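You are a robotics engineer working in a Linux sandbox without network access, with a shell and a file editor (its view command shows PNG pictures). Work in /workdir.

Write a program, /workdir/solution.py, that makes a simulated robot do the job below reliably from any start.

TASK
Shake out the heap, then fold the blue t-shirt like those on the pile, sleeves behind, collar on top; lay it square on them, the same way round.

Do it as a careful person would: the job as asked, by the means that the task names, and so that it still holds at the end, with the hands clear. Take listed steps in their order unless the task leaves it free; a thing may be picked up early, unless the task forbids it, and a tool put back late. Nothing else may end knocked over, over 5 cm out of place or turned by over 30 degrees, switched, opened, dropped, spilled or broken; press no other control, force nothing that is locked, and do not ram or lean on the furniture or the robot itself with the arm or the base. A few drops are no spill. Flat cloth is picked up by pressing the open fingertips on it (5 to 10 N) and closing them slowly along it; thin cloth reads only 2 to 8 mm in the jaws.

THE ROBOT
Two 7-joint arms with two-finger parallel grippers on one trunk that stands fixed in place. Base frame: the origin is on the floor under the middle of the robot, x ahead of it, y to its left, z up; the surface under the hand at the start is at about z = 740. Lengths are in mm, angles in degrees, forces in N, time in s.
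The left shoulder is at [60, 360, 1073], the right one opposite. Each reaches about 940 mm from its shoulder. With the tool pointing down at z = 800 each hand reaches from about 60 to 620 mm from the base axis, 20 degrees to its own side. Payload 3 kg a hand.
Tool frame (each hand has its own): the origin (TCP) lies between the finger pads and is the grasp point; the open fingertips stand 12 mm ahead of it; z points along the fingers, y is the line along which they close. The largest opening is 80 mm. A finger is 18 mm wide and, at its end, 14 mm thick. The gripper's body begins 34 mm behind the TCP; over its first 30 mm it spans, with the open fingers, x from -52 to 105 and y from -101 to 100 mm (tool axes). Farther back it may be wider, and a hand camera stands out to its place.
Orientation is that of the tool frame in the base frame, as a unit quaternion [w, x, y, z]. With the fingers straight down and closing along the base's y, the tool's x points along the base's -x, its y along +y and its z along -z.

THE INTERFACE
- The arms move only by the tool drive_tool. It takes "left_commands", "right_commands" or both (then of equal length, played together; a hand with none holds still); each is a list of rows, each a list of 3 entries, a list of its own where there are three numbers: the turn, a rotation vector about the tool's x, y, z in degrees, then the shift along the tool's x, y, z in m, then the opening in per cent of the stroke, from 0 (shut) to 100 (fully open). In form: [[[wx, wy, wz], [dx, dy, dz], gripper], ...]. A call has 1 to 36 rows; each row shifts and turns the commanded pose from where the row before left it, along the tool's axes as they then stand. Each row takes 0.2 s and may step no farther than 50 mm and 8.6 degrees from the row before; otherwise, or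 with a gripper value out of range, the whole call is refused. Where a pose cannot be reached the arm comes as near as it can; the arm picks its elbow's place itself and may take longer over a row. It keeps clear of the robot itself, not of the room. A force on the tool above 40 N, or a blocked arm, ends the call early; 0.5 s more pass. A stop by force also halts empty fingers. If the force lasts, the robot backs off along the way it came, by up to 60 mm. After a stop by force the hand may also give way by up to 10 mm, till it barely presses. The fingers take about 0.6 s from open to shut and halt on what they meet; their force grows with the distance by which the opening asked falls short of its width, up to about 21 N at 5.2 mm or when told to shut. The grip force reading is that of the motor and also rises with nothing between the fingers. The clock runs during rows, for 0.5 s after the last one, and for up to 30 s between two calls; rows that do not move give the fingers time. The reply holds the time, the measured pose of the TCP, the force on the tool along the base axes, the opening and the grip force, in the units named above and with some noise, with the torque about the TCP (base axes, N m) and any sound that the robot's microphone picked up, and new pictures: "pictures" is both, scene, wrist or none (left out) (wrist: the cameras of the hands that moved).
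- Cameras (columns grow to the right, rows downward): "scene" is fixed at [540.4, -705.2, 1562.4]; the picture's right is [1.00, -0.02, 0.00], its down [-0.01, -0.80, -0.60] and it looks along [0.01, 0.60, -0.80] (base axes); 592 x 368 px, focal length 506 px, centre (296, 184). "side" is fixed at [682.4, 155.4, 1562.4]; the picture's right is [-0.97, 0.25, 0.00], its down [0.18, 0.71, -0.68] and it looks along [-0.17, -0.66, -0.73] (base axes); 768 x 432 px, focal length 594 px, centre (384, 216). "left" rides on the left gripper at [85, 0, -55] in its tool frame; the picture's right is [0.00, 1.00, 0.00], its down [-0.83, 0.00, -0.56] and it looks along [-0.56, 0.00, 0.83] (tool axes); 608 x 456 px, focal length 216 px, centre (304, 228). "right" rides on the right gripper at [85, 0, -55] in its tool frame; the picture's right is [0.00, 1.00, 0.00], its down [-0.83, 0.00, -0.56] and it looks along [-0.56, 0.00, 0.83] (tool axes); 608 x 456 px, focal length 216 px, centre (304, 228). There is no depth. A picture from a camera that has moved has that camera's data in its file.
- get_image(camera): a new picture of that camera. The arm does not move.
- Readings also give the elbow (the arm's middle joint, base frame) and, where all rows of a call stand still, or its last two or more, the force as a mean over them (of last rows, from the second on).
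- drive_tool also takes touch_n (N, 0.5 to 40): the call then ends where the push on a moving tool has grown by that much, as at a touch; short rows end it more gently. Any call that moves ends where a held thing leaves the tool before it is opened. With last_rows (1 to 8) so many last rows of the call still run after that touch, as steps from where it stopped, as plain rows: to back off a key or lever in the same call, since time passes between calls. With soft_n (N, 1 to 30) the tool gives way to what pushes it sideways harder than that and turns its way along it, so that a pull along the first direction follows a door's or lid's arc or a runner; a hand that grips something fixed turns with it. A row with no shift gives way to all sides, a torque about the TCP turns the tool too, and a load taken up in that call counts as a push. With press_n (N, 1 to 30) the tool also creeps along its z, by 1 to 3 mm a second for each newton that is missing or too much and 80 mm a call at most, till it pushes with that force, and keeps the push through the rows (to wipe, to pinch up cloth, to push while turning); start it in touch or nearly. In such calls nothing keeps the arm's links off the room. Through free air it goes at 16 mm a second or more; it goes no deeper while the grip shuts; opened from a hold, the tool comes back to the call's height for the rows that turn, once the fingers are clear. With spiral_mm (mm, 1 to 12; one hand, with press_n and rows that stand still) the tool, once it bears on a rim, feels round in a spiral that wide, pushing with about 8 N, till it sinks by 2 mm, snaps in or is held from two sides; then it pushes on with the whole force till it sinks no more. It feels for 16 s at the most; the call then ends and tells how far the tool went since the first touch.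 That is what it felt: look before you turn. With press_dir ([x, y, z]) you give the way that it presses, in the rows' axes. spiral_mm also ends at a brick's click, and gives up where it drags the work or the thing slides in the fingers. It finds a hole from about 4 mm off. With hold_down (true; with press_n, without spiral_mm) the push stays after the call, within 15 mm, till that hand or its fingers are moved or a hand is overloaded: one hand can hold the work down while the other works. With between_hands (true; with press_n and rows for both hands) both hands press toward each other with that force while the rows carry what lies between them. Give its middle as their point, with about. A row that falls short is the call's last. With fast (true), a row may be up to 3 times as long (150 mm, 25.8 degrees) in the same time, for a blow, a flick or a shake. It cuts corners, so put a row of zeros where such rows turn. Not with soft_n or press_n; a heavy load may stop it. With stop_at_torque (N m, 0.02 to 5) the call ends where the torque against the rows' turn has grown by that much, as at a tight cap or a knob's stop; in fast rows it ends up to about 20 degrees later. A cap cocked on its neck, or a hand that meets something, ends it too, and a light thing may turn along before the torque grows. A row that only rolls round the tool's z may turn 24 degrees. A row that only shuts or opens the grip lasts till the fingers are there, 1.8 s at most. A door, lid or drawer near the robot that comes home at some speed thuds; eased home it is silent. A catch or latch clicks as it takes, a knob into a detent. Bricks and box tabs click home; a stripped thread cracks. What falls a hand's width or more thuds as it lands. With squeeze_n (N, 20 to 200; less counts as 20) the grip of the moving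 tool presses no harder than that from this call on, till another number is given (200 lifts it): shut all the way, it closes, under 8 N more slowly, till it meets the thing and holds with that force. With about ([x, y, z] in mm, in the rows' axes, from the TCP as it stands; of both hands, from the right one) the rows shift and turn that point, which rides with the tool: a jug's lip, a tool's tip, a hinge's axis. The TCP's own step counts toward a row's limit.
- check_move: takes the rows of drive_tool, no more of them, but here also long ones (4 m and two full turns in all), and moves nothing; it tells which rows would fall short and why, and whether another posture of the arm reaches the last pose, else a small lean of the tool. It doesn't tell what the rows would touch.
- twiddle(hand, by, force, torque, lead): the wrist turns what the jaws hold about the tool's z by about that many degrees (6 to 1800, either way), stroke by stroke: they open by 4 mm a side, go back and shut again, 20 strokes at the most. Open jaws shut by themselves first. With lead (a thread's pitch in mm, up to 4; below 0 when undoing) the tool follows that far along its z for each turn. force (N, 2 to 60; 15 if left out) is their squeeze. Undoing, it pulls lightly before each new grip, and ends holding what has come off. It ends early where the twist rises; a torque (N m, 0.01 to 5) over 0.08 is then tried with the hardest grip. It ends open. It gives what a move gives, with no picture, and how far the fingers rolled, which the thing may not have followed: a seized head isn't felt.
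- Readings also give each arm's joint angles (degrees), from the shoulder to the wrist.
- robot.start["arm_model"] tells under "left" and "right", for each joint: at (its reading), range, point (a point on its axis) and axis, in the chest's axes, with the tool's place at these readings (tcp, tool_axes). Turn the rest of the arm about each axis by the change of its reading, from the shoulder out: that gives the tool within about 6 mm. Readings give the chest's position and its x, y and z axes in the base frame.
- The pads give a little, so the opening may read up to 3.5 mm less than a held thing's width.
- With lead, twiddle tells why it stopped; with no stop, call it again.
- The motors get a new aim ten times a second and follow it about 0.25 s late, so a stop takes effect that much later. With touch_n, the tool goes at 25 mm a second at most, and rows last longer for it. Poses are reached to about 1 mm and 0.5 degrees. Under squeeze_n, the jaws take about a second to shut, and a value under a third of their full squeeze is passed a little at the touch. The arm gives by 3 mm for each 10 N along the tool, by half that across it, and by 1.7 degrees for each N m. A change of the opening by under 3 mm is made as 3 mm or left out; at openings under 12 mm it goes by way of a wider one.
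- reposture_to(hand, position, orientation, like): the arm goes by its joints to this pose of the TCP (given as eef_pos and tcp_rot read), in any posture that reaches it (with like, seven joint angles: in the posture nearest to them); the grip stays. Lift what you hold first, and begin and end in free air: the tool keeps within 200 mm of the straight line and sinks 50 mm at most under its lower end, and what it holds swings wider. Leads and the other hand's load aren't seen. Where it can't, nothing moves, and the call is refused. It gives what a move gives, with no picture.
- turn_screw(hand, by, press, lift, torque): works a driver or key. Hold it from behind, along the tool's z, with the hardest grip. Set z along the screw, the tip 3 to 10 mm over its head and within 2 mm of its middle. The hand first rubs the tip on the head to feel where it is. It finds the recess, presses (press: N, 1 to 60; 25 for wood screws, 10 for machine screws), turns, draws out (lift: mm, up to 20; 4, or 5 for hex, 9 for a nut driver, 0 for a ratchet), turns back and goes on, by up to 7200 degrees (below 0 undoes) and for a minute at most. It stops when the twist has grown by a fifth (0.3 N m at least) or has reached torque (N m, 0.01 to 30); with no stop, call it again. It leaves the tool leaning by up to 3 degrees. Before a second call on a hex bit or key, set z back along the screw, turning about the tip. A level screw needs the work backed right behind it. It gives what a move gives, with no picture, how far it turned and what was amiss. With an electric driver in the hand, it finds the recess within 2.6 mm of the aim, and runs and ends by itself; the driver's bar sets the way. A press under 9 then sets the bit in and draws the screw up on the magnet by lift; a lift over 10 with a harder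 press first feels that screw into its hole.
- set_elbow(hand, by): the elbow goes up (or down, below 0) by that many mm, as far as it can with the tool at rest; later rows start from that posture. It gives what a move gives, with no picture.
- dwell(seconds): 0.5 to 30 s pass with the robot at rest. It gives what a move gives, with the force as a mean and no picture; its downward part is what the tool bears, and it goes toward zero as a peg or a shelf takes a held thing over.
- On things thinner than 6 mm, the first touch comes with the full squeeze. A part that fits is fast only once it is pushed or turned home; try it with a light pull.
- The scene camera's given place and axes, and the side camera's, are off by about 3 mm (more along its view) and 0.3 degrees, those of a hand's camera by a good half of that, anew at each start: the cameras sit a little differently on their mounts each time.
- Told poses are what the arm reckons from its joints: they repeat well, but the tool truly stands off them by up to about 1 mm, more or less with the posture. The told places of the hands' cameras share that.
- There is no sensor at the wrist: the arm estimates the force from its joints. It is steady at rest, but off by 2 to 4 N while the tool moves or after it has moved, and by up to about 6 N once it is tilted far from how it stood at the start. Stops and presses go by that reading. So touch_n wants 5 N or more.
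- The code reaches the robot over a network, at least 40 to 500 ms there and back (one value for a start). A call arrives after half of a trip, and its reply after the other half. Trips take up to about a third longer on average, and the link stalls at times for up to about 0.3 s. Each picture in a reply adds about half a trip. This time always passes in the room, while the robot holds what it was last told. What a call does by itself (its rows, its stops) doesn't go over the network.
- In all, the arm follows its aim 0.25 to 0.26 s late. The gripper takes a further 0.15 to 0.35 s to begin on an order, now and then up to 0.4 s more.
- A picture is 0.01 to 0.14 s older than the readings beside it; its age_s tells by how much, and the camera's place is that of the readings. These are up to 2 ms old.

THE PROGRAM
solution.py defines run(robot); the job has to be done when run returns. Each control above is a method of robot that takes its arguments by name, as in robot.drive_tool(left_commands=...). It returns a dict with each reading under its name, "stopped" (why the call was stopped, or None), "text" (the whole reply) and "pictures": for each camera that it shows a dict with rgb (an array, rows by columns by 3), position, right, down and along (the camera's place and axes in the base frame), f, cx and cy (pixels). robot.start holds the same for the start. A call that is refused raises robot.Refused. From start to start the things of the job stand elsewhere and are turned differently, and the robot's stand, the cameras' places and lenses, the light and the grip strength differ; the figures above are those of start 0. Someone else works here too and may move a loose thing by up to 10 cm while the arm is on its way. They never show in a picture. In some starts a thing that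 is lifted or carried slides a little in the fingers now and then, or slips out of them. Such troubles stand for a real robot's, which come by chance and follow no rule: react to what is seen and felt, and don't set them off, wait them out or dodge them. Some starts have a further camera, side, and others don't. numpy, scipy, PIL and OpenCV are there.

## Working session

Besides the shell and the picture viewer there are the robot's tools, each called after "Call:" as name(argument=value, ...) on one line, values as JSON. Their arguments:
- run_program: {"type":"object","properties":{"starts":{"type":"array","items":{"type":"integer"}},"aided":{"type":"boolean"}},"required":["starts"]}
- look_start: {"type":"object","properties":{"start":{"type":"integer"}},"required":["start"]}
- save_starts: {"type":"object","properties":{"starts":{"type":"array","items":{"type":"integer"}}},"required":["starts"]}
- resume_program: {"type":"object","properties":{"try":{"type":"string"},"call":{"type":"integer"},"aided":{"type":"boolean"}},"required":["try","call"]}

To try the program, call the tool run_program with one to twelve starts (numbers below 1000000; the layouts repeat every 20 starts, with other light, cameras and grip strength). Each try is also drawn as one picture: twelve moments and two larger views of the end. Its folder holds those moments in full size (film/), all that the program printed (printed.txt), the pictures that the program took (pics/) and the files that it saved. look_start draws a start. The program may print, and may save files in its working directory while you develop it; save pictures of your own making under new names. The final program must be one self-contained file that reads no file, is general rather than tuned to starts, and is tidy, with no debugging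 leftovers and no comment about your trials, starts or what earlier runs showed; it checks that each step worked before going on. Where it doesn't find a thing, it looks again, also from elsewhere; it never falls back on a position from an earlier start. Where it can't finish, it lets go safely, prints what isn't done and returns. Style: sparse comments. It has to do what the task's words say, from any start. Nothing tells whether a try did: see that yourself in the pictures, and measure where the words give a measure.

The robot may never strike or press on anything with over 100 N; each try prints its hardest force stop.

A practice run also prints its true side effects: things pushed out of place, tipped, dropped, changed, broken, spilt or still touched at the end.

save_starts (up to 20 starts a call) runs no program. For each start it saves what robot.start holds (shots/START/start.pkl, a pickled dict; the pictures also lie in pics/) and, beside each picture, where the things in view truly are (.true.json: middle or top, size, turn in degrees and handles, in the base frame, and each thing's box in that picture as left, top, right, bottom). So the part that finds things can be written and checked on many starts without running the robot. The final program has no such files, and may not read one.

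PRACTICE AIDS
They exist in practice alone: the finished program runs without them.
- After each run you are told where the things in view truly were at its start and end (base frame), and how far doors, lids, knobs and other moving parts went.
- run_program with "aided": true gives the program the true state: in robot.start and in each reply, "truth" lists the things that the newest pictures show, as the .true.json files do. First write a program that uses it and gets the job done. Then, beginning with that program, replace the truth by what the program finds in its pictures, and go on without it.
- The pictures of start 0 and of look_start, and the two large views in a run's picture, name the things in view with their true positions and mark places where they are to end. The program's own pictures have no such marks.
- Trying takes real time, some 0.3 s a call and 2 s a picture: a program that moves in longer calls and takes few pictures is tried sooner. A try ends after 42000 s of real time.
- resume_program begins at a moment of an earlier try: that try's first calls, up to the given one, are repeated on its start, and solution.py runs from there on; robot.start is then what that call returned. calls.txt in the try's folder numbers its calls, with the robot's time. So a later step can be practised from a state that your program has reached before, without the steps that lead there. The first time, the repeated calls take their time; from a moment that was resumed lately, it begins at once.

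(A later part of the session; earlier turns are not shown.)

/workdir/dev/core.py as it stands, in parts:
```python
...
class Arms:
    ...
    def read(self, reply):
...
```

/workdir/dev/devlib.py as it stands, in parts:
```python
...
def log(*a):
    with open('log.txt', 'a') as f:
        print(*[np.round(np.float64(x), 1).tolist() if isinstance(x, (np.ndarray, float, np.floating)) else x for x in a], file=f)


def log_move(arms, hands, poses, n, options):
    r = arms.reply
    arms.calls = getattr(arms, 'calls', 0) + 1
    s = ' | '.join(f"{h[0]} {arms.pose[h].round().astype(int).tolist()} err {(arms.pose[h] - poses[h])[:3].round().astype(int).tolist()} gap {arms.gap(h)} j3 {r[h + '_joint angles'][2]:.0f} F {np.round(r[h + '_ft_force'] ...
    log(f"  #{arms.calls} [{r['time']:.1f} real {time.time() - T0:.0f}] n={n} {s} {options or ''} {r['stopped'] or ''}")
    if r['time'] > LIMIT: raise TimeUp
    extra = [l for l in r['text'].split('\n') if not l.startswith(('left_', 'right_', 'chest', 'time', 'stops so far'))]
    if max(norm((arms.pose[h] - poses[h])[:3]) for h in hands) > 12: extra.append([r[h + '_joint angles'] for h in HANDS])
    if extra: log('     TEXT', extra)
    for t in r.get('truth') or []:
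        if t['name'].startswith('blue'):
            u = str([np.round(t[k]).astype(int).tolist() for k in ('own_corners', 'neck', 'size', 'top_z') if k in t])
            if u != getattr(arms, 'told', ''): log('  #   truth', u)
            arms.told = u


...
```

Call:
run_program(starts=[240,261,282,303,324,345,366,387,408,431,456,479], aided=true)

```text
start 240: the program ran to its end; ended at 280 s after 95 calls; force stops 0; side effects: night tee is still touched; picture: runs/007_start240/film.png
truly, at the start (base frame, mm): blue t-shirt middle [653.0, -291.0, 772.0], its own corners (two of the hem, then the upper outer ends) [[574.0, -295.0, 741.0], [646.0, -286.0, 741.0], [702.0, -389.0, 741.0], [598.0, -214.0, 741.0]], the middle of its top edge [737.0, -313.0, 745.0], 20% lying open; folded pink t-shirt middle [602.0, 95.0, 771.0], turned -100.0 degrees; folded yellow t-shirt middle [604.0, 89.0, 750.0], turned -101.0 degrees
truly, at the end (base frame, mm): blue t-shirt middle [501.0, -226.0, 748.0], its own corners (two of the hem, then the upper outer ends) [[701.0, -171.0, 758.0], [703.0, -219.0, 760.0], [423.0, -222.0, 757.0], [448.0, -261.0, 747.0]], the middle of its top edge [304.0, -248.0, 745.0], 50% lying open; folded pink t-shirt middle [602.0, 95.0, 771.0], turned -100.0 degrees; folded yellow t-shirt middle [604.0, 89.0, 750.0], turned -101.0 degrees

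start 261: the program ran to its end; ended at 293 s after 91 calls; force stops 0; side effects: night tee is still touched; picture: runs/007_start261/film.png
truly, at the start (base frame, mm): blue t-shirt middle [653.0, -291.0, 772.0], its own corners (two of the hem, then the upper outer ends) [[574.0, -295.0, 741.0], [646.0, -286.0, 741.0], [702.0, -389.0, 741.0], [598.0, -214.0, 741.0]], the middle of its top edge [737.0, -313.0, 745.0], 20% lying open; folded pink t-shirt middle [616.0, 90.0, 771.0], turned -88.0 degrees; folded yellow t-shirt middle [620.0, 92.0, 750.0], turned -89.0 degrees
truly, at the end (base frame, mm): blue t-shirt middle [485.0, -240.0, 759.0], its own corners (two of the hem, then the upper outer ends) [[394.0, -228.0, 755.0], [400.0, -279.0, 745.0], [472.0, -241.0, 758.0], [493.0, -244.0, 749.0]], the middle of its top edge [371.0, -221.0, 742.0], 20% lying open; folded yellow t-shirt middle [620.0, 92.0, 750.0], turned -89.0 degrees; folded pink t-shirt middle [616.0, 90.0, 771.0], turned -88.0 degrees

start 282: the program ran to its end; ended at 303 s after 81 calls; force stops 0; side effects: none; picture: runs/007_start282/film.png
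truly, at the start (base frame, mm): blue t-shirt middle [647.0, -309.0, 772.0], its own corners (two of the hem, then the upper outer ends) [[726.0, -305.0, 741.0], [654.0, -314.0, 741.0], [598.0, -211.0, 741.0], [702.0, -386.0, 741.0]], the middle of its top edge [563.0, -287.0, 745.0], 21% lying open; folded pink t-shirt middle [588.0, 101.0, 771.0], turned -83.0 degrees; folded yellow t-shirt middle [592.0, 107.0, 750.0], turned -84.0 degrees; washing basket middle [883.0, 105.0, 770.0], turned -88.0 degrees
truly, at the end (base frame, mm): blue t-shirt middle [493.0, -213.0, 753.0], its own corners (two of the hem, then the upper outer ends) [[391.0, -205.0, 744.0], [388.0, -259.0, 749.0], [503.0, -177.0, 759.0], [517.0, -240.0, 753.0]], the middle of its top edge [382.0, -223.0, 744.0], 27% lying open; folded pink t-shirt middle [588.0, 101.0, 771.0], turned -83.0 degrees; folded yellow t-shirt middle [592.0, 107.0, 750.0], turned -84.0 degrees

start 303: the program ran to its end; ended at 229 s after 76 calls; force stops 1, the hardest at 40 N; side effects: night tee is still touched; picture: runs/007_start303/film.png
truly, at the start (base frame, mm): blue t-shirt middle [647.0, -259.0, 772.0], its own corners (two of the hem, then the upper outer ends) [[726.0, -255.0, 741.0], [654.0, -264.0, 741.0], [598.0, -161.0, 741.0], [702.0, -336.0, 741.0]], the middle of its top edge [563.0, -237.0, 745.0], 21% lying open; folded pink t-shirt middle [589.0, 163.0, 771.0], turned -88.0 degrees; folded yellow t-shirt middle [592.0, 164.0, 750.0], turned -89.0 degrees
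truly, at the end (base frame, mm): blue t-shirt middle [521.0, -198.0, 750.0], its own corners (two of the hem, then the upper outer ends) [[706.0, -167.0, 748.0], [680.0, -180.0, 747.0], [452.0, -188.0, 771.0], [438.0, -226.0, 752.0]], the middle of its top edge [317.0, -203.0, 742.0], 43% lying open; folded yellow t-shirt middle [592.0, 164.0, 750.0], turned -89.0 degrees; folded pink t-shirt middle [589.0, 163.0, 771.0], turned -88.0 degrees

start 324: the program ran to its end; ended at 270 s after 82 calls; force stops 0; side effects: none; picture: runs/007_start324/film.png
truly, at the start (base frame, mm): blue t-shirt middle [650.0, -313.0, 775.0], its own corners (two of the hem, then the upper outer ends) [[643.0, -357.0, 741.0], [623.0, -307.0, 742.0], [640.0, -197.0, 741.0], [708.0, -353.0, 741.0]], the middle of its top edge [651.0, -283.0, 796.0], 18% lying open; folded pink t-shirt middle [597.0, 127.0, 771.0], turned -85.0 degrees; folded yellow t-shirt middle [601.0, 131.0, 750.0], turned -86.0 degrees
truly, at the end (base frame, mm): blue t-shirt middle [574.0, 112.0, 798.0], its own corners (two of the hem, then the upper outer ends) [[706.0, 162.0, 797.0], [655.0, 120.0, 800.0], [542.0, 157.0, 787.0], [561.0, 76.0, 802.0]], the middle of its top edge [582.0, 22.0, 806.0], 29% lying open; folded pink t-shirt middle [597.0, 127.0, 771.0], turned -85.0 degrees; folded yellow t-shirt middle [601.0, 131.0, 750.0], turned -86.0 degrees; washing basket middle [879.0, 92.0, 770.0], turned -87.0 degrees

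start 345: the program ran to its end; ended at 303 s after 98 calls; force stops 0; side effects: night tee is still touched; picture: runs/007_start345/film.png
truly, at the start (base frame, mm): blue t-shirt middle [653.0, -291.0, 772.0], its own corners (two of the hem, then the upper outer ends) [[574.0, -295.0, 741.0], [646.0, -286.0, 741.0], [702.0, -389.0, 741.0], [598.0, -214.0, 741.0]], the middle of its top edge [737.0, -313.0, 745.0], 20% lying open; folded pink t-shirt middle [601.0, 90.0, 771.0], turned -81.0 degrees; folded yellow t-shirt middle [604.0, 97.0, 750.0], turned -82.0 degrees
truly, at the end (base frame, mm): blue t-shirt middle [438.0, -234.0, 772.0], its own corners (two of the hem, then the upper outer ends) [[551.0, -61.0, 877.0], [534.0, -382.0, 871.0], [385.0, -432.0, 741.0], [347.0, -37.0, 741.0]], the middle of its top edge [253.0, -238.0, 743.0], 62% lying open; folded pink t-shirt middle [601.0, 90.0, 771.0], turned -81.0 degrees; folded yellow t-shirt middle [604.0, 97.0, 750.0], turned -82.0 degrees; washing basket middle [897.0, 90.0, 770.0], turned -85.0 degrees

start 366: the program ran to its end; ended at 295 s after 95 calls; force stops 0; side effects: night tee is still touched; picture: runs/007_start366/film.png
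truly, at the start (base frame, mm): blue t-shirt middle [650.0, -287.0, 775.0], its own corners (two of the hem, then the upper outer ends) [[657.0, -243.0, 741.0], [677.0, -293.0, 742.0], [659.0, -403.0, 741.0], [592.0, -247.0, 741.0]], the middle of its top edge [649.0, -317.0, 796.0], 19% lying open; folded pink t-shirt middle [598.0, 113.0, 771.0], turned -100.0 degrees; folded yellow t-shirt middle [599.0, 107.0, 750.0], turned -101.0 degrees; washing basket middle [889.0, 110.0, 770.0], turned -83.0 degrees
truly, at the end (base frame, mm): blue t-shirt middle [513.0, -185.0, 748.0], its own corners (two of the hem, then the upper outer ends) [[712.0, -150.0, 757.0], [699.0, -200.0, 750.0], [452.0, -167.0, 756.0], [436.0, -234.0, 754.0]], the middle of its top edge [318.0, -208.0, 743.0], 51% lying open; folded yellow t-shirt middle [599.0, 107.0, 750.0], turned -101.0 degrees; folded pink t-shirt middle [598.0, 113.0, 771.0], turned -100.0 degrees

start 387: the program ran to its end; ended at 302 s after 95 calls; force stops 0; side effects: night tee is still touched; picture: runs/007_start387/film.png
truly, at the start (base frame, mm): blue t-shirt middle [650.0, -237.0, 775.0], its own corners (two of the hem, then the upper outer ends) [[657.0, -194.0, 741.0], [677.0, -244.0, 742.0], [659.0, -353.0, 741.0], [592.0, -198.0, 741.0]], the middle of its top edge [649.0, -267.0, 796.0], 19% lying open; folded pink t-shirt middle [589.0, 181.0, 771.0], turned -85.0 degrees; folded yellow t-shirt middle [594.0, 185.0, 750.0], turned -86.0 degrees
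truly, at the end (base frame, mm): blue t-shirt middle [513.0, -189.0, 750.0], its own corners (two of the hem, then the upper outer ends) [[710.0, -123.0, 781.0], [686.0, -189.0, 753.0], [428.0, -189.0, 758.0], [439.0, -213.0, 751.0]], the middle of its top edge [312.0, -208.0, 742.0], 40% lying open; folded pink t-shirt middle [589.0, 181.0, 771.0], turned -85.0 degrees; washing basket middle [882.0, 148.0, 770.0], turned -86.0 degrees; desk chair middle [877.0, -200.0, 400.0], turned -90.0 degrees

start 408: the program ran to its end; ended at 303 s after 94 calls; force stops 0; side effects: none; picture: runs/007_start408/film.png
truly, at the start (base frame, mm): blue t-shirt middle [650.0, -313.0, 775.0], its own corners (two of the hem, then the upper outer ends) [[643.0, -357.0, 741.0], [623.0, -307.0, 742.0], [640.0, -197.0, 741.0], [708.0, -353.0, 741.0]], the middle of its top edge [651.0, -283.0, 796.0], 18% lying open; folded pink t-shirt middle [628.0, 79.0, 771.0], turned -82.0 degrees; folded yellow t-shirt middle [632.0, 85.0, 750.0], turned -83.0 degrees
truly, at the end (base frame, mm): blue t-shirt middle [507.0, -256.0, 747.0], its own corners (two of the hem, then the upper outer ends) [[705.0, -170.0, 775.0], [711.0, -252.0, 763.0], [432.0, -461.0, 748.0], [384.0, -238.0, 757.0]], the middle of its top edge [307.0, -237.0, 742.0], 61% lying open; folded pink t-shirt middle [628.0, 79.0, 771.0], turned -82.0 degrees; folded yellow t-shirt middle [632.0, 85.0, 750.0], turned -83.0 degrees; washing basket middle [891.0, 92.0, 770.0], turned -90.0 degrees

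start 431: the program ran to its end; ended at 302 s after 96 calls; force stops 0; side effects: none; picture: runs/007_start431/film.png
truly, at the start (base frame, mm): blue t-shirt middle [653.0, -291.0, 772.0], its own corners (two of the hem, then the upper outer ends) [[574.0, -295.0, 741.0], [646.0, -286.0, 741.0], [702.0, -389.0, 741.0], [598.0, -214.0, 741.0]], the middle of its top edge [737.0, -313.0, 745.0], 20% lying open; folded pink t-shirt middle [599.0, 76.0, 771.0], turned -78.0 degrees; folded yellow t-shirt middle [602.0, 83.0, 750.0], turned -79.0 degrees
truly, at the end (base frame, mm): blue t-shirt middle [554.0, 75.0, 793.0], its own corners (two of the hem, then the upper outer ends) [[703.0, 137.0, 797.0], [721.0, -8.0, 761.0], [555.0, 99.0, 795.0], [488.0, 84.0, 802.0]], the middle of its top edge [609.0, 104.0, 799.0], 35% lying open; folded pink t-shirt middle [599.0, 76.0, 771.0], turned -78.0 degrees; folded yellow t-shirt middle [602.0, 83.0, 750.0], turned -79.0 degrees

start 456: the program ran to its end; ended at 216 s after 63 calls; force stops 0; side effects: night tee is still touched; picture: runs/007_start456/film.png
truly, at the start (base frame, mm): blue t-shirt middle [650.0, -313.0, 775.0], its own corners (two of the hem, then the upper outer ends) [[643.0, -357.0, 741.0], [623.0, -307.0, 742.0], [640.0, -197.0, 741.0], [708.0, -353.0, 741.0]], the middle of its top edge [651.0, -283.0, 796.0], 18% lying open; folded pink t-shirt middle [596.0, 108.0, 771.0], turned -60.0 degrees; folded yellow t-shirt middle [597.0, 106.0, 750.0], turned -61.0 degrees
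truly, at the end (base frame, mm): blue t-shirt middle [353.0, -165.0, 886.0], its own corners (two of the hem, then the upper outer ends) [[418.0, -85.0, 768.0], [350.0, -135.0, 1050.0], [305.0, -231.0, 741.0], [347.0, -129.0, 1042.0]], the middle of its top edge [311.0, -174.0, 827.0], 15% lying open

start 479: the program ran to its end; ended at 244 s after 80 calls; force stops 0; side effects: night tee is still touched; picture: runs/007_start479/film.png
truly, at the start (base frame, mm): blue t-shirt middle [653.0, -191.0, 772.0], its own corners (two of the hem, then the upper outer ends) [[574.0, -196.0, 741.0], [646.0, -187.0, 741.0], [702.0, -289.0, 741.0], [598.0, -114.0, 741.0]], the middle of its top edge [737.0, -213.0, 745.0], 20% lying open; folded pink t-shirt middle [613.0, 211.0, 771.0], turned -100.0 degrees; folded yellow t-shirt middle [615.0, 205.0, 750.0], turned -101.0 degrees
truly, at the end (base frame, mm): blue t-shirt middle [516.0, -195.0, 749.0], its own corners (two of the hem, then the upper outer ends) [[687.0, -121.0, 787.0], [711.0, -199.0, 768.0], [441.0, -196.0, 774.0], [440.0, -212.0, 753.0]], the middle of its top edge [316.0, -218.0, 742.0], 42% lying open; folded pink t-shirt middle [613.0, 211.0, 771.0], turned -100.0 degrees; folded yellow t-shirt middle [615.0, 205.0, 750.0], turned -101.0 degrees; washing basket middle [906.0, 192.0, 770.0], turned -93.0 degrees; desk chair middle [877.0, -150.0, 400.0], turned -90.0 degrees
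```

```bash
cd /workdir; for d in runs/007_start*; do echo "== $d"; grep -v '^  #' $d/log.txt | grep -v '^shift' | cut -c1-220; done
```

```text
== runs/007_start240
     TEXT ["left joints allow a turn about the tool's z of: [230.0, -90.0]", "right joints allow a turn about the tool's z of: [170.0, -280.0]"]
pile [600.3, 96.4] -9.0 214.7 174.4 basket [756.0, -61.0] lane -219.5
     TEXT ["left joints allow a turn about the tool's z of: [220.0, -210.0]", "right joints allow a turn about the tool's z of: [170.0, -280.0]"]
layout 74.0 False 0
     TEXT ["right joints allow a turn about the tool's z of: [80.0, -320.0]"]
     TEXT ["right joints allow a turn about the tool's z of: [80.0, -330.0]"]
     TEXT ["right joints allow a turn about the tool's z of: [80.0, -330.0]"]
     TEXT ["right joints allow a turn about the tool's z of: [80.0, -330.0]"]
     TEXT ["right joints allow a turn about the tool's z of: [230.0, -160.0]"]
     TEXT ["right joints allow a turn about the tool's z of: [230.0, -160.0]"]
     TEXT ["right joints allow a turn about the tool's z of: [290.0, -120.0]"]
     TEXT ["left joints allow a turn about the tool's z of: [200.0, -140.0]"]
     TEXT ["left joints allow a turn about the tool's z of: [170.0, -180.0]"]
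     TEXT ["left joints allow a turn about the tool's z of: [170.0, -180.0]"]
     TEXT ["left joints allow a turn about the tool's z of: [170.0, -180.0]"]
     TEXT ["left joints allow a turn about the tool's z of: [170.0, -180.0]"]
     TEXT ["left joints allow a turn about the tool's z of: [170.0, -180.0]"]
     TEXT ["left joints allow a turn about the tool's z of: [160.0, -160.0]", "right joints allow a turn about the tool's z of: [190.0, -150.0]"]
     TEXT ["left joints allow a turn about the tool's z of: [160.0, -160.0]", "right joints allow a turn about the tool's z of: [190.0, -150.0]"]
     TEXT ["left joints allow a turn about the tool's z of: [160.0, -200.0]", "right joints allow a turn about the tool's z of: [260.0, -140.0]"]
     TEXT ["left joints allow a turn about the tool's z of: [160.0, -200.0]", "right joints allow a turn about the tool's z of: [260.0, -140.0]"]
     TEXT ["left joints allow a turn about the tool's z of: [220.0, -210.0]", "right joints allow a turn about the tool's z of: [170.0, -280.0]"]
flat 63.1 [87.1, 10.1, 18.8, 26.3, 70.4, 56.9, 21.8, 26.5, -31.5, 40.3] 60.0
layout 13.7 False 1
     TEXT ["right joints allow a turn about the tool's z of: [100.0, -270.0]"]
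     TEXT ["right joints allow a turn about the tool's z of: [110.0, -330.0]"]
     TEXT ["right joints allow a turn about the tool's z of: [110.0, -330.0]"]
     TEXT ["right joints allow a turn about the tool's z of: [110.0, -330.0]"]
     TEXT ["right joints allow a turn about the tool's z of: [220.0, -160.0]"]
     TEXT ["right joints allow a turn about the tool's z of: [220.0, -160.0]"]
     TEXT ["right joints allow a turn about the tool's z of: [290.0, -120.0]"]
     TEXT ["left joints allow a turn about the tool's z of: [220.0, -130.0]"]
     TEXT ["left joints allow a turn about the tool's z of: [250.0, -140.0]"]
     TEXT ["left joints allow a turn about the tool's z of: [250.0, -140.0]"]
     TEXT ["left joints allow a turn about the tool's z of: [250.0, -140.0]"]
     TEXT ["left joints allow a turn about the tool's z of: [250.0, -140.0]"]
     TEXT ["left joints allow a turn about the tool's z of: [200.0, -130.0]", "right joints allow a turn about the tool's z of: [230.0, -150.0]"]
     TEXT ["left joints allow a turn about the tool's z of: [200.0, -130.0]", "right joints allow a turn about the tool's z of: [230.0, -150.0]"]
     TEXT ["left joints allow a turn about the tool's z of: [200.0, -170.0]", "right joints allow a turn about the tool's z of: [250.0, -140.0]"]
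     TEXT ["left joints allow a turn about the tool's z of: [200.0, -160.0]", "right joints allow a turn about the tool's z of: [250.0, -140.0]"]
     TEXT ["left joints allow a turn about the tool's z of: [220.0, -210.0]", "right joints allow a turn about the tool's z of: [170.0, -280.0]"]
flat 65.4 [98.7, 10.7, 19.3, 20.5, 64.9, 53.1, 33.0, 40.1, -16.4, 18.9] 79.4
layout 3.6 False 2
     TEXT ["left joints allow a turn about the tool's z of: [250.0, -140.0]", "right joints allow a turn about the tool's z of: [290.0, -100.0]"]
     TEXT ["left joints allow a turn about the tool's z of: [250.0, -140.0]", "right joints allow a turn about the tool's z of: [300.0, -100.0]"]
     TEXT ["left joints allow a turn about the tool's z of: [250.0, -140.0]", "right joints allow a turn about the tool's z of: [300.0, -100.0]"]
     TEXT ["left joints allow a turn about the tool's z of: [250.0, -140.0]", "right joints allow a turn about the tool's z of: [300.0, -100.0]"]
     TEXT ["left joints allow a turn about the tool's z of: [250.0, -140.0]", "right joints allow a turn about the tool's z of: [300.0, -100.0]"]
     TEXT ["left joints allow a turn about the tool's z of: [170.0, -190.0]", "right joints allow a turn about the tool's z of: [240.0, -150.0]"]
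     TEXT ["left joints allow a turn about the tool's z of: [170.0, -190.0]", "right joints allow a turn about the tool's z of: [240.0, -150.0]"]
     TEXT ["left joints allow a turn about the tool's z of: [180.0, -190.0]", "right joints allow a turn about the tool's z of: [260.0, -140.0]"]
     TEXT ["left joints allow a turn about the tool's z of: [180.0, -180.0]", "right joints allow a turn about the tool's z of: [260.0, -140.0]"]
     TEXT ["left joints allow a turn about the tool's z of: [220.0, -210.0]", "right joints allow a turn about the tool's z of: [170.0, -280.0]"]
flat 50.6 [36.8, 5.2, 18.1, 21.4, 62.3, -13.4, 21.6, 22.2, -21.4, 53.2] 59.0
layout 12.5 True 2
     TEXT ["left joints allow a turn about the tool's z of: [220.0, -180.0]", "right joints allow a turn about the tool's z of: [230.0, -130.0]"]
     TEXT ["left joints allow a turn about the tool's z of: [220.0, -180.0]", "right joints allow a turn about the tool's z of: [290.0, -150.0]"]
     TEXT ["left joints allow a turn about the tool's z of: [220.0, -180.0]", "right joints allow a turn about the tool's z of: [290.0, -150.0]"]
     TEXT ["left joints allow a turn about the tool's z of: [220.0, -180.0]", "right joints allow a turn about the tool's z of: [290.0, -150.0]"]
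     TEXT ["left joints allow a turn about the tool's z of: [220.0, -180.0]", "right joints allow a turn about the tool's z of: [290.0, -150.0]"]
     TEXT ["left joints allow a turn about the tool's z of: [180.0, -180.0]", "right joints allow a turn about the tool's z of: [230.0, -200.0]"]
     TEXT ["left joints allow a turn about the tool's z of: [180.0, -180.0]", "right joints allow a turn about the tool's z of: [230.0, -200.0]"]
     TEXT ["left joints allow a turn about the tool's z of: [190.0, -200.0]", "right joints allow a turn about the tool's z of: [250.0, -110.0]"]
print 0.0
print 0.0
     TEXT ["left joints allow a turn about the tool's z of: [170.0, -170.0]", "right joints allow a turn about the tool's z of: [240.0, -150.0]"]
     TEXT ["left joints allow a turn about the tool's z of: [170.0, -180.0]", "right joints allow a turn about the tool's z of: [240.0, -150.0]"]
     TEXT ["left joints allow a turn about the tool's z of: [220.0, -210.0]", "right joints allow a turn about the tool's z of: [170.0, -280.0]"]
flat 13.5 [15.2, 9.2, -33.2, -12.5, -0.2, -3.2, -1.9, -27.0, 0.4, -1.7] 11.7
print 0.0
     TEXT ["right joints allow a turn about the tool's z of: [120.0, -250.0]"]
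     TEXT ["right joints allow a turn about the tool's z of: [120.0, -250.0]"]
     TEXT ["right joints allow a turn about the tool's z of: [120.0, -250.0]"]
     TEXT ["right joints allow a turn about the tool's z of: [120.0, -250.0]"]
     TEXT ["right joints allow a turn about the tool's z of: [120.0, -250.0]"]
     TEXT ["right joints allow a turn about the tool's z of: [140.0, -250.0]"]
     TEXT ["right joints allow a turn about the tool's z of: [140.0, -240.0]"]
     TEXT ["left joints allow a turn about the tool's z of: [220.0, -210.0]", "right joints allow a turn about the tool's z of: [170.0, -280.0]"]
sleeve 1 -71.4 198.9 11.6
     TEXT ["right joints allow a turn about the tool's z of: [90.0, -290.0]"]
     TEXT ["right joints allow a turn about the tool's z of: [130.0, -290.0]"]
     TEXT ["right joints allow a turn about the tool's z of: [130.0, -290.0]"]
     TEXT ["right joints allow a turn about the tool's z of: [130.0, -290.0]"]
     TEXT ["right joints allow a turn about the tool's z of: [130.0, -290.0]"]
     TEXT ["right joints allow a turn about the tool's z of: [160.0, -270.0]"]
     TEXT ["right joints allow a turn about the tool's z of: [110.0, -210.0]"]
     TEXT ["left joints allow a turn about the tool's z of: [220.0, -210.0]", "right joints allow a turn about the tool's z of: [170.0, -280.0]"]
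     TEXT ["right joints allow a turn about the tool's z of: [150.0, -230.0]"]
     TEXT ["right joints allow a turn about the tool's z of: [150.0, -230.0]"]
     TEXT ["right joints allow a turn about the tool's z of: [150.0, -230.0]"]
     TEXT ["right joints allow a turn about the tool's z of: [150.0, -230.0]"]
     TEXT ["right joints allow a turn about the tool's z of: [150.0, -230.0]"]
     TEXT ["right joints allow a turn about the tool's z of: [140.0, -250.0]"]
     TEXT ["right joints allow a turn about the tool's z of: [140.0, -250.0]"]
     TEXT ["left joints allow a turn about the tool's z of: [220.0, -210.0]", "right joints allow a turn about the tool's z of: [170.0, -280.0]"]
sleeve -1 -76.6 -188.6 16.7
     TEXT ["right joints allow a turn about the tool's z of: [130.0, -190.0]"]
     TEXT ["right joints allow a turn about the tool's z of: [190.0, -240.0]"]
     TEXT ["right joints allow a turn about the tool's z of: [190.0, -240.0]"]
     TEXT ["right joints allow a turn about the tool's z of: [190.0, -240.0]"]
     TEXT ["right joints allow a turn about the tool's z of: [190.0, -240.0]"]
     TEXT ["right joints allow a turn about the tool's z of: [150.0, -270.0]"]
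     TEXT ["right joints allow a turn about the tool's z of: [90.0, -230.0]"]
     TEXT ["left joints allow a turn about the tool's z of: [220.0, -210.0]", "right joints allow a turn about the tool's z of: [170.0, -280.0]"]
strip [520.7, -223.3] 8.1 453.0 179.1 3.7
     TEXT ["left joints allow a turn about the tool's z of: [230.0, -170.0]", "right joints allow a turn about the tool's z of: [180.0, -160.0]"]
     TEXT ["left joints allow a turn about the tool's z of: [230.0, -170.0]", "right joints allow a turn about the tool's z of: [280.0, -20.0]"]
     TEXT ["left joints allow a turn about the tool's z of: [230.0, -170.0]", "right joints allow a turn about the tool's z of: [290.0, -150.0]"]
     TEXT ["left joints allow a turn about the tool's z of: [230.0, -170.0]", "right joints allow a turn about the tool's z of: [290.0, -150.0]"]
     TEXT ["left joints allow a turn about the tool's z of: [230.0, -170.0]", "right joints allow a turn about the tool's z of: [290.0, -150.0]"]
MISHAP the cloth is not in the jaws
== runs/007_start261
     TEXT ["left joints allow a turn about the tool's z of: [230.0, -90.0]", "right joints allow a turn about the tool's z of: [170.0, -280.0]"]
pile [608.4, 92.5] 3.1 212.6 171.9 basket [764.0, -61.0] lane -211.4
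     TEXT ["left joints allow a turn about the tool's z of: [220.0, -210.0]", "right joints allow a turn about the tool's z of: [170.0, -280.0]"]
layout 74.0 False 0
     TEXT ["right joints allow a turn about the tool's z of: [80.0, -320.0]"]
     TEXT ["right joints allow a turn about the tool's z of: [90.0, -320.0]"]
     TEXT ["right joints allow a turn about the tool's z of: [90.0, -320.0]"]
     TEXT ["right joints allow a turn about the tool's z of: [90.0, -320.0]"]
     TEXT ["right joints allow a turn about the tool's z of: [230.0, -160.0]"]
     TEXT ["right joints allow a turn about the tool's z of: [230.0, -160.0]"]
     TEXT ["right joints allow a turn about the tool's z of: [290.0, -120.0]"]
     TEXT ["left joints allow a turn about the tool's z of: [200.0, -140.0]"]
     TEXT ["left joints allow a turn about the tool's z of: [210.0, -150.0]"]
     TEXT ["left joints allow a turn about the tool's z of: [210.0, -150.0]"]
     TEXT ["left joints allow a turn about the tool's z of: [210.0, -150.0]"]
     TEXT ["left joints allow a turn about the tool's z of: [210.0, -150.0]"]
     TEXT ["left joints allow a turn about the tool's z of: [210.0, -150.0]"]
     TEXT ["left joints allow a turn about the tool's z of: [190.0, -140.0]", "right joints allow a turn about the tool's z of: [200.0, -150.0]"]
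     TEXT ["left joints allow a turn about the tool's z of: [190.0, -140.0]", "right joints allow a turn about the tool's z of: [200.0, -150.0]"]
     TEXT ["left joints allow a turn about the tool's z of: [180.0, -180.0]", "right joints allow a turn about the tool's z of: [260.0, -140.0]"]
     TEXT ["left joints allow a turn about the tool's z of: [180.0, -180.0]", "right joints allow a turn about the tool's z of: [250.0, -140.0]"]
     TEXT ["left joints allow a turn about the tool's z of: [220.0, -210.0]", "right joints allow a turn about the tool's z of: [170.0, -280.0]"]
flat 53.2 [42.3, 8.1, 20.4, 25.8, 64.9, 33.9, 17.1, 26.6, -27.8, 45.0] 70.3
layout 8.2 True 2
     TEXT ["left joints allow a turn about the tool's z of: [220.0, -170.0]", "right joints allow a turn about the tool's z of: [230.0, -100.0]"]
     TEXT ["left joints allow a turn about the tool's z of: [220.0, -170.0]", "right joints allow a turn about the tool's z of: [290.0, -140.0]"]
     TEXT ["left joints allow a turn about the tool's z of: [220.0, -170.0]", "right joints allow a turn about the tool's z of: [290.0, -140.0]"]
     TEXT ["left joints allow a turn about the tool's z of: [220.0, -170.0]", "right joints allow a turn about the tool's z of: [290.0, -140.0]"]
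     TEXT ["left joints allow a turn about the tool's z of: [220.0, -170.0]", "right joints allow a turn about the tool's z of: [290.0, -140.0]"]
     TEXT ["left joints allow a turn about the tool's z of: [190.0, -180.0]", "right joints allow a turn about the tool's z of: [190.0, -200.0]"]
     TEXT ["left joints allow a turn about the tool's z of: [190.0, -180.0]", "right joints allow a turn about the tool's z of: [190.0, -200.0]"]
     TEXT ["left joints allow a turn about the tool's z of: [190.0, -200.0]", "right joints allow a turn about the tool's z of: [210.0, -120.0]"]
print 1992.0
     TEXT ["left joints allow a turn about the tool's z of: [80.0, -260.0]", "right joints allow a turn about the tool's z of: [140.0, -320.0]"]
     TEXT ["left joints allow a turn about the tool's z of: [80.0, -280.0]", "right joints allow a turn about the tool's z of: [110.0, -320.0]"]
     TEXT ["left joints allow a turn about the tool's z of: [80.0, -280.0]", "right joints allow a turn about the tool's z of: [100.0, -260.0]"]
     TEXT ["left joints allow a turn about the tool's z of: [220.0, -210.0]", "right joints allow a turn about the tool's z of: [170.0, -280.0]"]
     TEXT ["left joints allow a turn about the tool's z of: [300.0, -60.0]", "right joints allow a turn about the tool's z of: [290.0, -100.0]"]
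< truncated lines 153-1077 >
...right joints allow a turn about the tool's z of: [190.0, -150.0]"]
     TEXT ["left joints allow a turn about the tool's z of: [150.0, -210.0]", "right joints allow a turn about the tool's z of: [260.0, -140.0]"]
     TEXT ["left joints allow a turn about the tool's z of: [150.0, -210.0]", "right joints allow a turn about the tool's z of: [260.0, -140.0]"]
     TEXT ["left joints allow a turn about the tool's z of: [220.0, -210.0]", "right joints allow a turn about the tool's z of: [170.0, -280.0]"]
flat 91.7 [65.3, 29.9, 54.5, 91.0, 95.6, 139.6, 39.1, 14.1, -1.1, 43.8] 34.5
layout 20.2 False 0
     TEXT ["right joints allow a turn about the tool's z of: [60.0, -350.0]"]
     TEXT ["right joints allow a turn about the tool's z of: [60.0, -350.0]"]
     TEXT ["right joints allow a turn about the tool's z of: [60.0, -350.0]"]
     TEXT ["right joints allow a turn about the tool's z of: [60.0, -350.0]"]
     TEXT ["right joints allow a turn about the tool's z of: [60.0, -350.0]"]
     TEXT ["right joints allow a turn about the tool's z of: [180.0, -160.0]"]
     TEXT ["right joints allow a turn about the tool's z of: [180.0, -160.0]"]
     TEXT ["right joints allow a turn about the tool's z of: [290.0, -120.0]"]
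     TEXT ["left joints allow a turn about the tool's z of: [220.0, -130.0]"]
     TEXT ["left joints allow a turn about the tool's z of: [180.0, -190.0]"]
     TEXT ["left joints allow a turn about the tool's z of: [180.0, -190.0]"]
     TEXT ["left joints allow a turn about the tool's z of: [180.0, -190.0]"]
     TEXT ["left joints allow a turn about the tool's z of: [180.0, -190.0]"]
     TEXT ["left joints allow a turn about the tool's z of: [180.0, -190.0]"]
     TEXT ["left joints allow a turn about the tool's z of: [160.0, -160.0]", "right joints allow a turn about the tool's z of: [250.0, -140.0]"]
     TEXT ["left joints allow a turn about the tool's z of: [160.0, -160.0]", "right joints allow a turn about the tool's z of: [250.0, -140.0]"]
     TEXT ["left joints allow a turn about the tool's z of: [160.0, -200.0]", "right joints allow a turn about the tool's z of: [270.0, -130.0]"]
     TEXT ["left joints allow a turn about the tool's z of: [160.0, -190.0]", "right joints allow a turn about the tool's z of: [270.0, -130.0]"]
     TEXT ["left joints allow a turn about the tool's z of: [220.0, -210.0]", "right joints allow a turn about the tool's z of: [170.0, -280.0]"]
flat 85.2 [88.4, 39.0, 33.1, 73.7, 78.7, 128.6, -13.8, -51.9, 4.2, 39.9] 54.4
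layout 27.6 False 0
     TEXT ["right joints allow a turn about the tool's z of: [70.0, -330.0]"]
     TEXT ["right joints allow a turn about the tool's z of: [70.0, -330.0]"]
     TEXT ["right joints allow a turn about the tool's z of: [70.0, -330.0]"]
     TEXT ["right joints allow a turn about the tool's z of: [70.0, -330.0]"]
     TEXT ["right joints allow a turn about the tool's z of: [230.0, -160.0]"]
     TEXT ["right joints allow a turn about the tool's z of: [230.0, -160.0]"]
     TEXT ["right joints allow a turn about the tool's z of: [290.0, -120.0]"]
     TEXT ["left joints allow a turn about the tool's z of: [220.0, -130.0]"]
     TEXT ["left joints allow a turn about the tool's z of: [220.0, -160.0]"]
     TEXT ["left joints allow a turn about the tool's z of: [220.0, -160.0]"]
     TEXT ["left joints allow a turn about the tool's z of: [220.0, -160.0]"]
     TEXT ["left joints allow a turn about the tool's z of: [220.0, -160.0]"]
     TEXT ["left joints allow a turn about the tool's z of: [220.0, -160.0]"]
     TEXT ["left joints allow a turn about the tool's z of: [180.0, -180.0]", "right joints allow a turn about the tool's z of: [250.0, -140.0]"]
     TEXT ["left joints allow a turn about the tool's z of: [180.0, -180.0]", "right joints allow a turn about the tool's z of: [250.0, -140.0]"]
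     TEXT ["left joints allow a turn about the tool's z of: [190.0, -180.0]", "right joints allow a turn about the tool's z of: [260.0, -130.0]"]
     TEXT ["left joints allow a turn about the tool's z of: [190.0, -170.0]", "right joints allow a turn about the tool's z of: [260.0, -130.0]"]
     TEXT ["left joints allow a turn about the tool's z of: [220.0, -210.0]", "right joints allow a turn about the tool's z of: [170.0, -280.0]"]
flat 92.1 [157.9, 26.8, -5.6, 21.7, 52.8, 65.3, 42.4, 53.7, 85.6, 92.1] 53.0
layout 17.2 False 2
     TEXT ["left joints allow a turn about the tool's z of: [230.0, -110.0]", "right joints allow a turn about the tool's z of: [250.0, -100.0]"]
     TEXT ["left joints allow a turn about the tool's z of: [220.0, -110.0]", "right joints allow a turn about the tool's z of: [300.0, -100.0]"]
     TEXT ["left joints allow a turn about the tool's z of: [220.0, -120.0]", "right joints allow a turn about the tool's z of: [300.0, -100.0]"]
     TEXT ["left joints allow a turn about the tool's z of: [220.0, -120.0]", "right joints allow a turn about the tool's z of: [300.0, -100.0]"]
     TEXT ["left joints allow a turn about the tool's z of: [220.0, -120.0]", "right joints allow a turn about the tool's z of: [300.0, -100.0]"]
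     TEXT ["left joints allow a turn about the tool's z of: [220.0, -140.0]", "right joints allow a turn about the tool's z of: [270.0, -140.0]", 'stopped in row 11 (right hand): the held thing left the tool; the command
MISHAP the move was stopped: stopped in row 11 (right hand): the held thing left the tool; the commanded pose is now the measured one
== runs/007_start479
     TEXT ["left joints allow a turn about the tool's z of: [230.0, -90.0]", "right joints allow a turn about the tool's z of: [170.0, -280.0]"]
pile [607.2, 212.0] -9.9 217.4 178.8 basket [766.0, 11.0] lane -190.0
     TEXT ["left joints allow a turn about the tool's z of: [220.0, -210.0]", "right joints allow a turn about the tool's z of: [170.0, -280.0]"]
layout 74.1 False 0
     TEXT ["right joints allow a turn about the tool's z of: [70.0, -340.0]"]
     TEXT ["right joints allow a turn about the tool's z of: [70.0, -340.0]"]
     TEXT ["right joints allow a turn about the tool's z of: [70.0, -340.0]"]
     TEXT ["right joints allow a turn about the tool's z of: [70.0, -340.0]"]
     TEXT ["right joints allow a turn about the tool's z of: [230.0, -160.0]"]
     TEXT ["right joints allow a turn about the tool's z of: [230.0, -160.0]"]
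     TEXT ["right joints allow a turn about the tool's z of: [290.0, -120.0]"]
     TEXT ["left joints allow a turn about the tool's z of: [200.0, -140.0]"]
     TEXT ["left joints allow a turn about the tool's z of: [210.0, -150.0]"]
     TEXT ["left joints allow a turn about the tool's z of: [210.0, -150.0]"]
     TEXT ["left joints allow a turn about the tool's z of: [210.0, -150.0]"]
     TEXT ["left joints allow a turn about the tool's z of: [210.0, -150.0]"]
     TEXT ["left joints allow a turn about the tool's z of: [210.0, -150.0]"]
     TEXT ["left joints allow a turn about the tool's z of: [180.0, -150.0]", "right joints allow a turn about the tool's z of: [210.0, -160.0]"]
     TEXT ["left joints allow a turn about the tool's z of: [180.0, -150.0]", "right joints allow a turn about the tool's z of: [210.0, -160.0]"]
     TEXT ["left joints allow a turn about the tool's z of: [180.0, -190.0]", "right joints allow a turn about the tool's z of: [250.0, -150.0]"]
     TEXT ["left joints allow a turn about the tool's z of: [180.0, -190.0]", "right joints allow a turn about the tool's z of: [250.0, -150.0]"]
     TEXT ["left joints allow a turn about the tool's z of: [220.0, -210.0]", "right joints allow a turn about the tool's z of: [170.0, -280.0]"]
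flat 53.4 [39.9, 7.6, 20.7, 25.9, 64.7, 40.0, 16.9, 25.1, -31.9, 45.3] 71.8
layout 7.8 True 2
     TEXT ["left joints allow a turn about the tool's z of: [220.0, -170.0]", "right joints allow a turn about the tool's z of: [230.0, -100.0]"]
     TEXT ["left joints allow a turn about the tool's z of: [220.0, -170.0]", "right joints allow a turn about the tool's z of: [290.0, -140.0]"]
     TEXT ["left joints allow a turn about the tool's z of: [220.0, -170.0]", "right joints allow a turn about the tool's z of: [290.0, -150.0]"]
     TEXT ["left joints allow a turn about the tool's z of: [220.0, -170.0]", "right joints allow a turn about the tool's z of: [290.0, -150.0]"]
     TEXT ["left joints allow a turn about the tool's z of: [220.0, -170.0]", "right joints allow a turn about the tool's z of: [290.0, -150.0]"]
     TEXT ["left joints allow a turn about the tool's z of: [190.0, -190.0]", "right joints allow a turn about the tool's z of: [200.0, -210.0]"]
     TEXT ["left joints allow a turn about the tool's z of: [190.0, -190.0]", "right joints allow a turn about the tool's z of: [200.0, -210.0]"]
     TEXT ["left joints allow a turn about the tool's z of: [190.0, -200.0]", "right joints allow a turn about the tool's z of: [210.0, -120.0]"]
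print 1832.0
     TEXT ["left joints allow a turn about the tool's z of: [80.0, -260.0]", "right joints allow a turn about the tool's z of: [140.0, -330.0]"]
     TEXT ["left joints allow a turn about the tool's z of: [80.0, -290.0]", "right joints allow a turn about the tool's z of: [100.0, -320.0]"]
     TEXT ["left joints allow a turn about the tool's z of: [80.0, -280.0]", "right joints allow a turn about the tool's z of: [100.0, -260.0]"]
     TEXT ["left joints allow a turn about the tool's z of: [220.0, -210.0]", "right joints allow a turn about the tool's z of: [170.0, -280.0]"]
     TEXT ["left joints allow a turn about the tool's z of: [310.0, -60.0]", "right joints allow a turn about the tool's z of: [290.0, -100.0]"]
     TEXT ["left joints allow a turn about the tool's z of: [310.0, -110.0]", "right joints allow a turn about the tool's z of: [300.0, -100.0]"]
     TEXT ["left joints allow a turn about the tool's z of: [310.0, -110.0]", "right joints allow a turn about the tool's z of: [300.0, -100.0]"]
     TEXT ["left joints allow a turn about the tool's z of: [310.0, -110.0]", "right joints allow a turn about the tool's z of: [300.0, -100.0]"]
     TEXT ["left joints allow a turn about the tool's z of: [310.0, -110.0]", "right joints allow a turn about the tool's z of: [300.0, -100.0]"]
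     TEXT ["left joints allow a turn about the tool's z of: [180.0, -190.0]", "right joints allow a turn about the tool's z of: [180.0, -200.0]"]
     TEXT ["left joints allow a turn about the tool's z of: [180.0, -190.0]", "right joints allow a turn about the tool's z of: [180.0, -200.0]"]
     TEXT ["left joints allow a turn about the tool's z of: [190.0, -200.0]", "right joints allow a turn about the tool's z of: [210.0, -130.0]"]
print 0.0
print 0.0
     TEXT ["left joints allow a turn about the tool's z of: [170.0, -190.0]", "right joints allow a turn about the tool's z of: [240.0, -150.0]"]
     TEXT ["left joints allow a turn about the tool's z of: [170.0, -180.0]", "right joints allow a turn about the tool's z of: [240.0, -150.0]"]
     TEXT ["left joints allow a turn about the tool's z of: [220.0, -210.0]", "right joints allow a turn about the tool's z of: [170.0, -280.0]"]
flat 7.3 [6.3, 1.6, -39.3, -10.4, -3.5, -0.4, -3.7, -36.9, -6.5, -1.2] 13.2
print 0.0
     TEXT ["right joints allow a turn about the tool's z of: [120.0, -260.0]"]
     TEXT ["right joints allow a turn about the tool's z of: [120.0, -260.0]"]
     TEXT ["right joints allow a turn about the tool's z of: [110.0, -260.0]"]
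     TEXT ["right joints allow a turn about the tool's z of: [110.0, -260.0]"]
     TEXT ["right joints allow a turn about the tool's z of: [110.0, -260.0]"]
     TEXT ["right joints allow a turn about the tool's z of: [130.0, -260.0]"]
     TEXT ["right joints allow a turn about the tool's z of: [140.0, -250.0]"]
     TEXT ["left joints allow a turn about the tool's z of: [220.0, -210.0]", "right joints allow a turn about the tool's z of: [170.0, -280.0]"]
sleeve 1 -66.0 209.9 6.1
     TEXT ["right joints allow a turn about the tool's z of: [170.0, -200.0]"]
     TEXT ["right joints allow a turn about the tool's z of: [210.0, -210.0]"]
     TEXT ["right joints allow a turn about the tool's z of: [210.0, -210.0]"]
     TEXT ["right joints allow a turn about the tool's z of: [210.0, -210.0]"]
     TEXT ["right joints allow a turn about the tool's z of: [210.0, -210.0]"]
     TEXT ["right joints allow a turn about the tool's z of: [240.0, -190.0]"]
     TEXT ["right joints allow a turn about the tool's z of: [230.0, -130.0]"]
     TEXT ["left joints allow a turn about the tool's z of: [220.0, -210.0]", "right joints allow a turn about the tool's z of: [170.0, -280.0]"]
     TEXT ["right joints allow a turn about the tool's z of: [150.0, -240.0]"]
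     TEXT ["right joints allow a turn about the tool's z of: [150.0, -250.0]"]
     TEXT ["right joints allow a turn about the tool's z of: [150.0, -240.0]"]
     TEXT ["right joints allow a turn about the tool's z of: [150.0, -240.0]"]
     TEXT ["right joints allow a turn about the tool's z of: [150.0, -240.0]"]
     TEXT ["right joints allow a turn about the tool's z of: [140.0, -250.0]"]
     TEXT ["right joints allow a turn about the tool's z of: [130.0, -260.0]"]
     TEXT ["left joints allow a turn about the tool's z of: [220.0, -210.0]", "right joints allow a turn about the tool's z of: [170.0, -280.0]"]
sleeve -1 -70.5 -202.0 10.0
     TEXT ["right joints allow a turn about the tool's z of: [80.0, -280.0]"]
     TEXT ["right joints allow a turn about the tool's z of: [90.0, -340.0]"]
     TEXT ["right joints allow a turn about the tool's z of: [90.0, -340.0]"]
     TEXT ["right joints allow a turn about the tool's z of: [90.0, -340.0]"]
     TEXT ["right joints allow a turn about the tool's z of: [90.0, -340.0]"]
     TEXT ["right joints allow a turn about the tool's z of: [50.0, -360.0]"]
     TEXT ["right joints allow a turn about the tool's z of: [0.0, -320.0]"]
     TEXT ["left joints allow a turn about the tool's z of: [220.0, -210.0]", "right joints allow a turn about the tool's z of: [170.0, -280.0]"]
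strip [500.7, -196.6] 7.3 435.1 154.5 13.2
     TEXT ['left hand out of reach, approached as far as the arm can: row 15 (row 15: the arm would meet the other arm; short by 6.0 mm and 0.0 degrees)', "left joints allow a turn about the tool's z of: [180.0, -50.0]",
     TEXT ["left joints allow a turn about the tool's z of: [180.0, -20.0]", "right joints allow a turn about the tool's z of: [0.0, -150.0]"]
     TEXT ["left joints allow a turn about the tool's z of: [180.0, -20.0]", "right joints allow a turn about the tool's z of: [0.0, -150.0]"]
     TEXT ["left joints allow a turn about the tool's z of: [180.0, -20.0]", "right joints allow a turn about the tool's z of: [0.0, -150.0]"]
     TEXT ["left joints allow a turn about the tool's z of: [180.0, -20.0]", "right joints allow a turn about the tool's z of: [0.0, -150.0]"]
MISHAP the cloth is not in the jaws
```

```bash
cd /workdir; python3 - <<'E'
import re
s=open('dev/devlib.py').read()
s=s.replace("if not l.startswith(('left_', 'right_', 'chest', 'time', 'stops so far'))]","if not l.startswith(('left_', 'right_', 'chest', 'time', 'stops so far')) and 'joints allow' not in l]")
open('dev/devlib.py','w').write(s)
E
cat > dev/brief.py <<'E'
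import sys,glob,re
a=sys.argv[1:]
for d in sorted(glob.glob(f'/workdir/runs/{a[0]}_start*'),key=lambda d:int(re.findall(r'start(\d+)',d)[0])):
    n=d.split('start')[-1]
    if a[1:] and n not in a[1:]: continue
    out=[];t=0;c=0
    for l in open(d+'/log.txt'):
        l=l.strip()
        m=re.match(r'#(\d+) \[([\d.]+)',l)
        if m: c,t=int(m[1]),float(m[2]); continue
        if l.startswith(('#','shift','flat','pile')) or l=='print 0.0': continue
        if l.startswith('TEXT'):
            l=re.sub(r'"(left|right) joints allow[^"]*"(, )?','',l)
            if len(l)<10: continue
            l=l[:130]
        out.append(f'[{t:.0f}#{c}] {l[:130]}')
    print(n,'V%d'%(int(n.split('_')[0])//20%12),' | '.join(out)); print()
E
python3 dev/brief.py 007
```

```text
240 V0 [5#2] layout 74.0 False 0 | [60#20] layout 13.7 False 1 | [112#37] layout 3.6 False 2 | [144#47] layout 12.5 True 2 | [198#66] sleeve 1 -71.4 198.9 11.6 | [246#82] sleeve -1 -76.6 -188.6 16.7 | [268#90] strip [520.7, -223.3] 8.1 453.0 179.1 3.7 | [280#95] MISHAP the cloth is not in the jaws

261 V1 [5#2] layout 74.0 False 0 | [62#20] layout 8.2 True 2 | [86#28] print 1992.0 | [170#51] sleeve 1 -73.7 191.3 0.0 | [218#66] sleeve -1 -82.6 -169.3 0.0 | [241#74] strip [527.1, -219.5] 6.0 406.6 139.9 15.5 | [258#80] neck -159.3 -2.5 -203.3 | [270#83] pack [480.2, -228.6] 1.6 222.6 153.6 20.8 | [285#87] TEXT [[[62.2, 41.5, -5.8, 110.3, -0.5, 25.8, -30.4], [10.9, 18.7, 1.2, 162.4, 11.8, -6.1, -91.5]]] | [293#91] MISHAP the cloth is not in the jaws

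282 V2 [6#2] layout 78.6 False 0 | [71#21] layout 4.6 False 2 | [106#31] layout 9.1 True 2 | [175#50] sleeve 1 -78.5 216.9 2.5 | [238#65] sleeve -1 -63.7 -204.4 8.8 | [269#72] strip [521.0, -222.9] 0.9 444.5 192.5 4.0 | [290#78] neck -148.2 4.2 -222.3 | [302#81] TIME UP

303 V3 [5#2] layout 78.2 False 0 | [59#20] layout 5.7 False 2 | [89#30] layout 9.0 True 2 | [145#49] sleeve 1 -61.2 202.5 9.8 | [194#64] sleeve -1 -65.1 -192.9 14.5 | [218#71] strip [536.0, -187.6] 5.4 434.2 151.9 9.9 | [229#76] TEXT ['stopped in row 1 (left hand): the force on the tool passed its limit at 40 N (the readings are from after the stop); the co | [229#76] MISHAP the move was stopped: stopped in row 1 (left hand): the force on the tool passed its limit at 40 N (the readings are from a

324 V4 [5#2] layout 70.0 False 0 | [61#21] layout 5.1 True 2 | [122#39] sleeve 1 -59.4 217.8 2.1 | [165#53] sleeve -1 -95.0 -213.7 0.0 | [195#61] strip [507.0, -200.3] 2.9 431.1 176.7 3.0 | [214#67] neck -153.7 -3.4 -215.5 | [224#70] pack [461.8, -207.9] 4.8 218.0 184.4 6.9 | [270#82] top [7.0, -7.3] 2.6 254.5 192.1 5.6

345 V5 [5#2] layout 73.9 False 0 | [63#21] layout 25.8 False 0 | [92#29] MISHAP the shirt is not in view | [101#32] layout 67.9 False 0 | [128#41] MISHAP the shirt is not in view | [138#44] layout 63.9 False 0 | [198#62] layout 8.2 False 1 | [250#81] layout 9.6 False 2 | [279#91] layout 11.7 True 2 | [303#98] TIME UP

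366 V6 [5#2] layout 82.0 False 0 | [60#20] layout 12.6 False 1 | [113#38] layout 5.4 True 1 | [138#46] print 1764.0 | [216#69] sleeve 1 -67.7 217.1 2.4 | [256#83] sleeve -1 -57.9 -200.3 10.8 | [280#90] strip [530.0, -179.5] 5.1 435.6 183.9 3.7 | [295#95] MISHAP the cloth is not in the jaws

387 V7 [5#2] layout 82.3 False 0 | [63#20] layout 9.3 False 1 | [125#38] layout 4.5 True 2 | [149#46] print 1880.0 | [224#68] sleeve 1 -68.8 218.9 1.5 | [267#83] sleeve -1 -62.7 -207.1 7.4 | [288#90] strip [510.1, -194.6] 6.2 432.3 145.1 17.4 | [293#91] TEXT ['left hand out of reach, approached as far as the arm can: row 15 (row 15: the arm would meet the other arm; short by 8.0 mm | [302#95] TIME UP

408 V8 [5#2] layout 70.4 False 0 | [60#20] layout 21.4 False 0 | [121#39] layout 10.9 False 2 | [152#49] layout 11.7 True 2 | [179#57] print 2088.0 | [260#80] sleeve 1 -93.8 194.7 0.0 | [303#94] TIME UP

431 V9 [5#2] layout 74.9 False 0 | [66#20] layout 5.8 True 2 | [91#28] print 1776.0 | [163#51] sleeve 1 -58.3 183.2 0.0 | [214#67] sleeve -1 -90.2 -180.0 0.0 | [239#75] strip [528.3, -243.8] 4.7 420.0 160.6 7.5 | [247#77] TEXT ['left hand out of reach, approached as far as the arm can: row 3 (row 3: the arm would meet the other arm; short by 12.0 mm  | [259#82] TEXT ["right hand out of reach, approached as far as the arm can: row 3 (row 3: the arm can't take that pose from this posture; sh | [270#85] pack [717.4, -230.8] 11.9 255.2 171.4 10.1 | [290#93] TEXT ['right hand out of reach, approached as far as the arm can: row 12 (row 12: joint 1 at its end (1 is at the shoulder); short | [302#96] TIME UP

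456 V10 [6#2] layout 70.3 False 0 | [69#20] layout 20.2 False 0 | [134#39] layout 27.6 False 0 | [193#57] layout 17.2 False 2 | [216#63] TEXT ['stopped in row 11 (right hand): the held thing left the tool; the commanded pose is now the measured one', [[4.3, 11.8, 59. | [216#63] MISHAP the move was stopped: stopped in row 11 (right hand): the held thing left the tool; the commanded pose is now the measured 

479 V11 [5#2] layout 74.1 False 0 | [61#20] layout 7.8 True 2 | [82#28] print 1832.0 | [163#51] sleeve 1 -66.0 209.9 6.1 | [206#67] sleeve -1 -70.5 -202.0 10.0 | [231#75] strip [500.7, -196.6] 7.3 435.1 154.5 13.2 | [236#76] TEXT ['left hand out of reach, approached as far as the arm can: row 15 (row 15: the arm would meet the other arm; short by 6.0 mm | [244#80] MISHAP the cloth is not in the jaws
```

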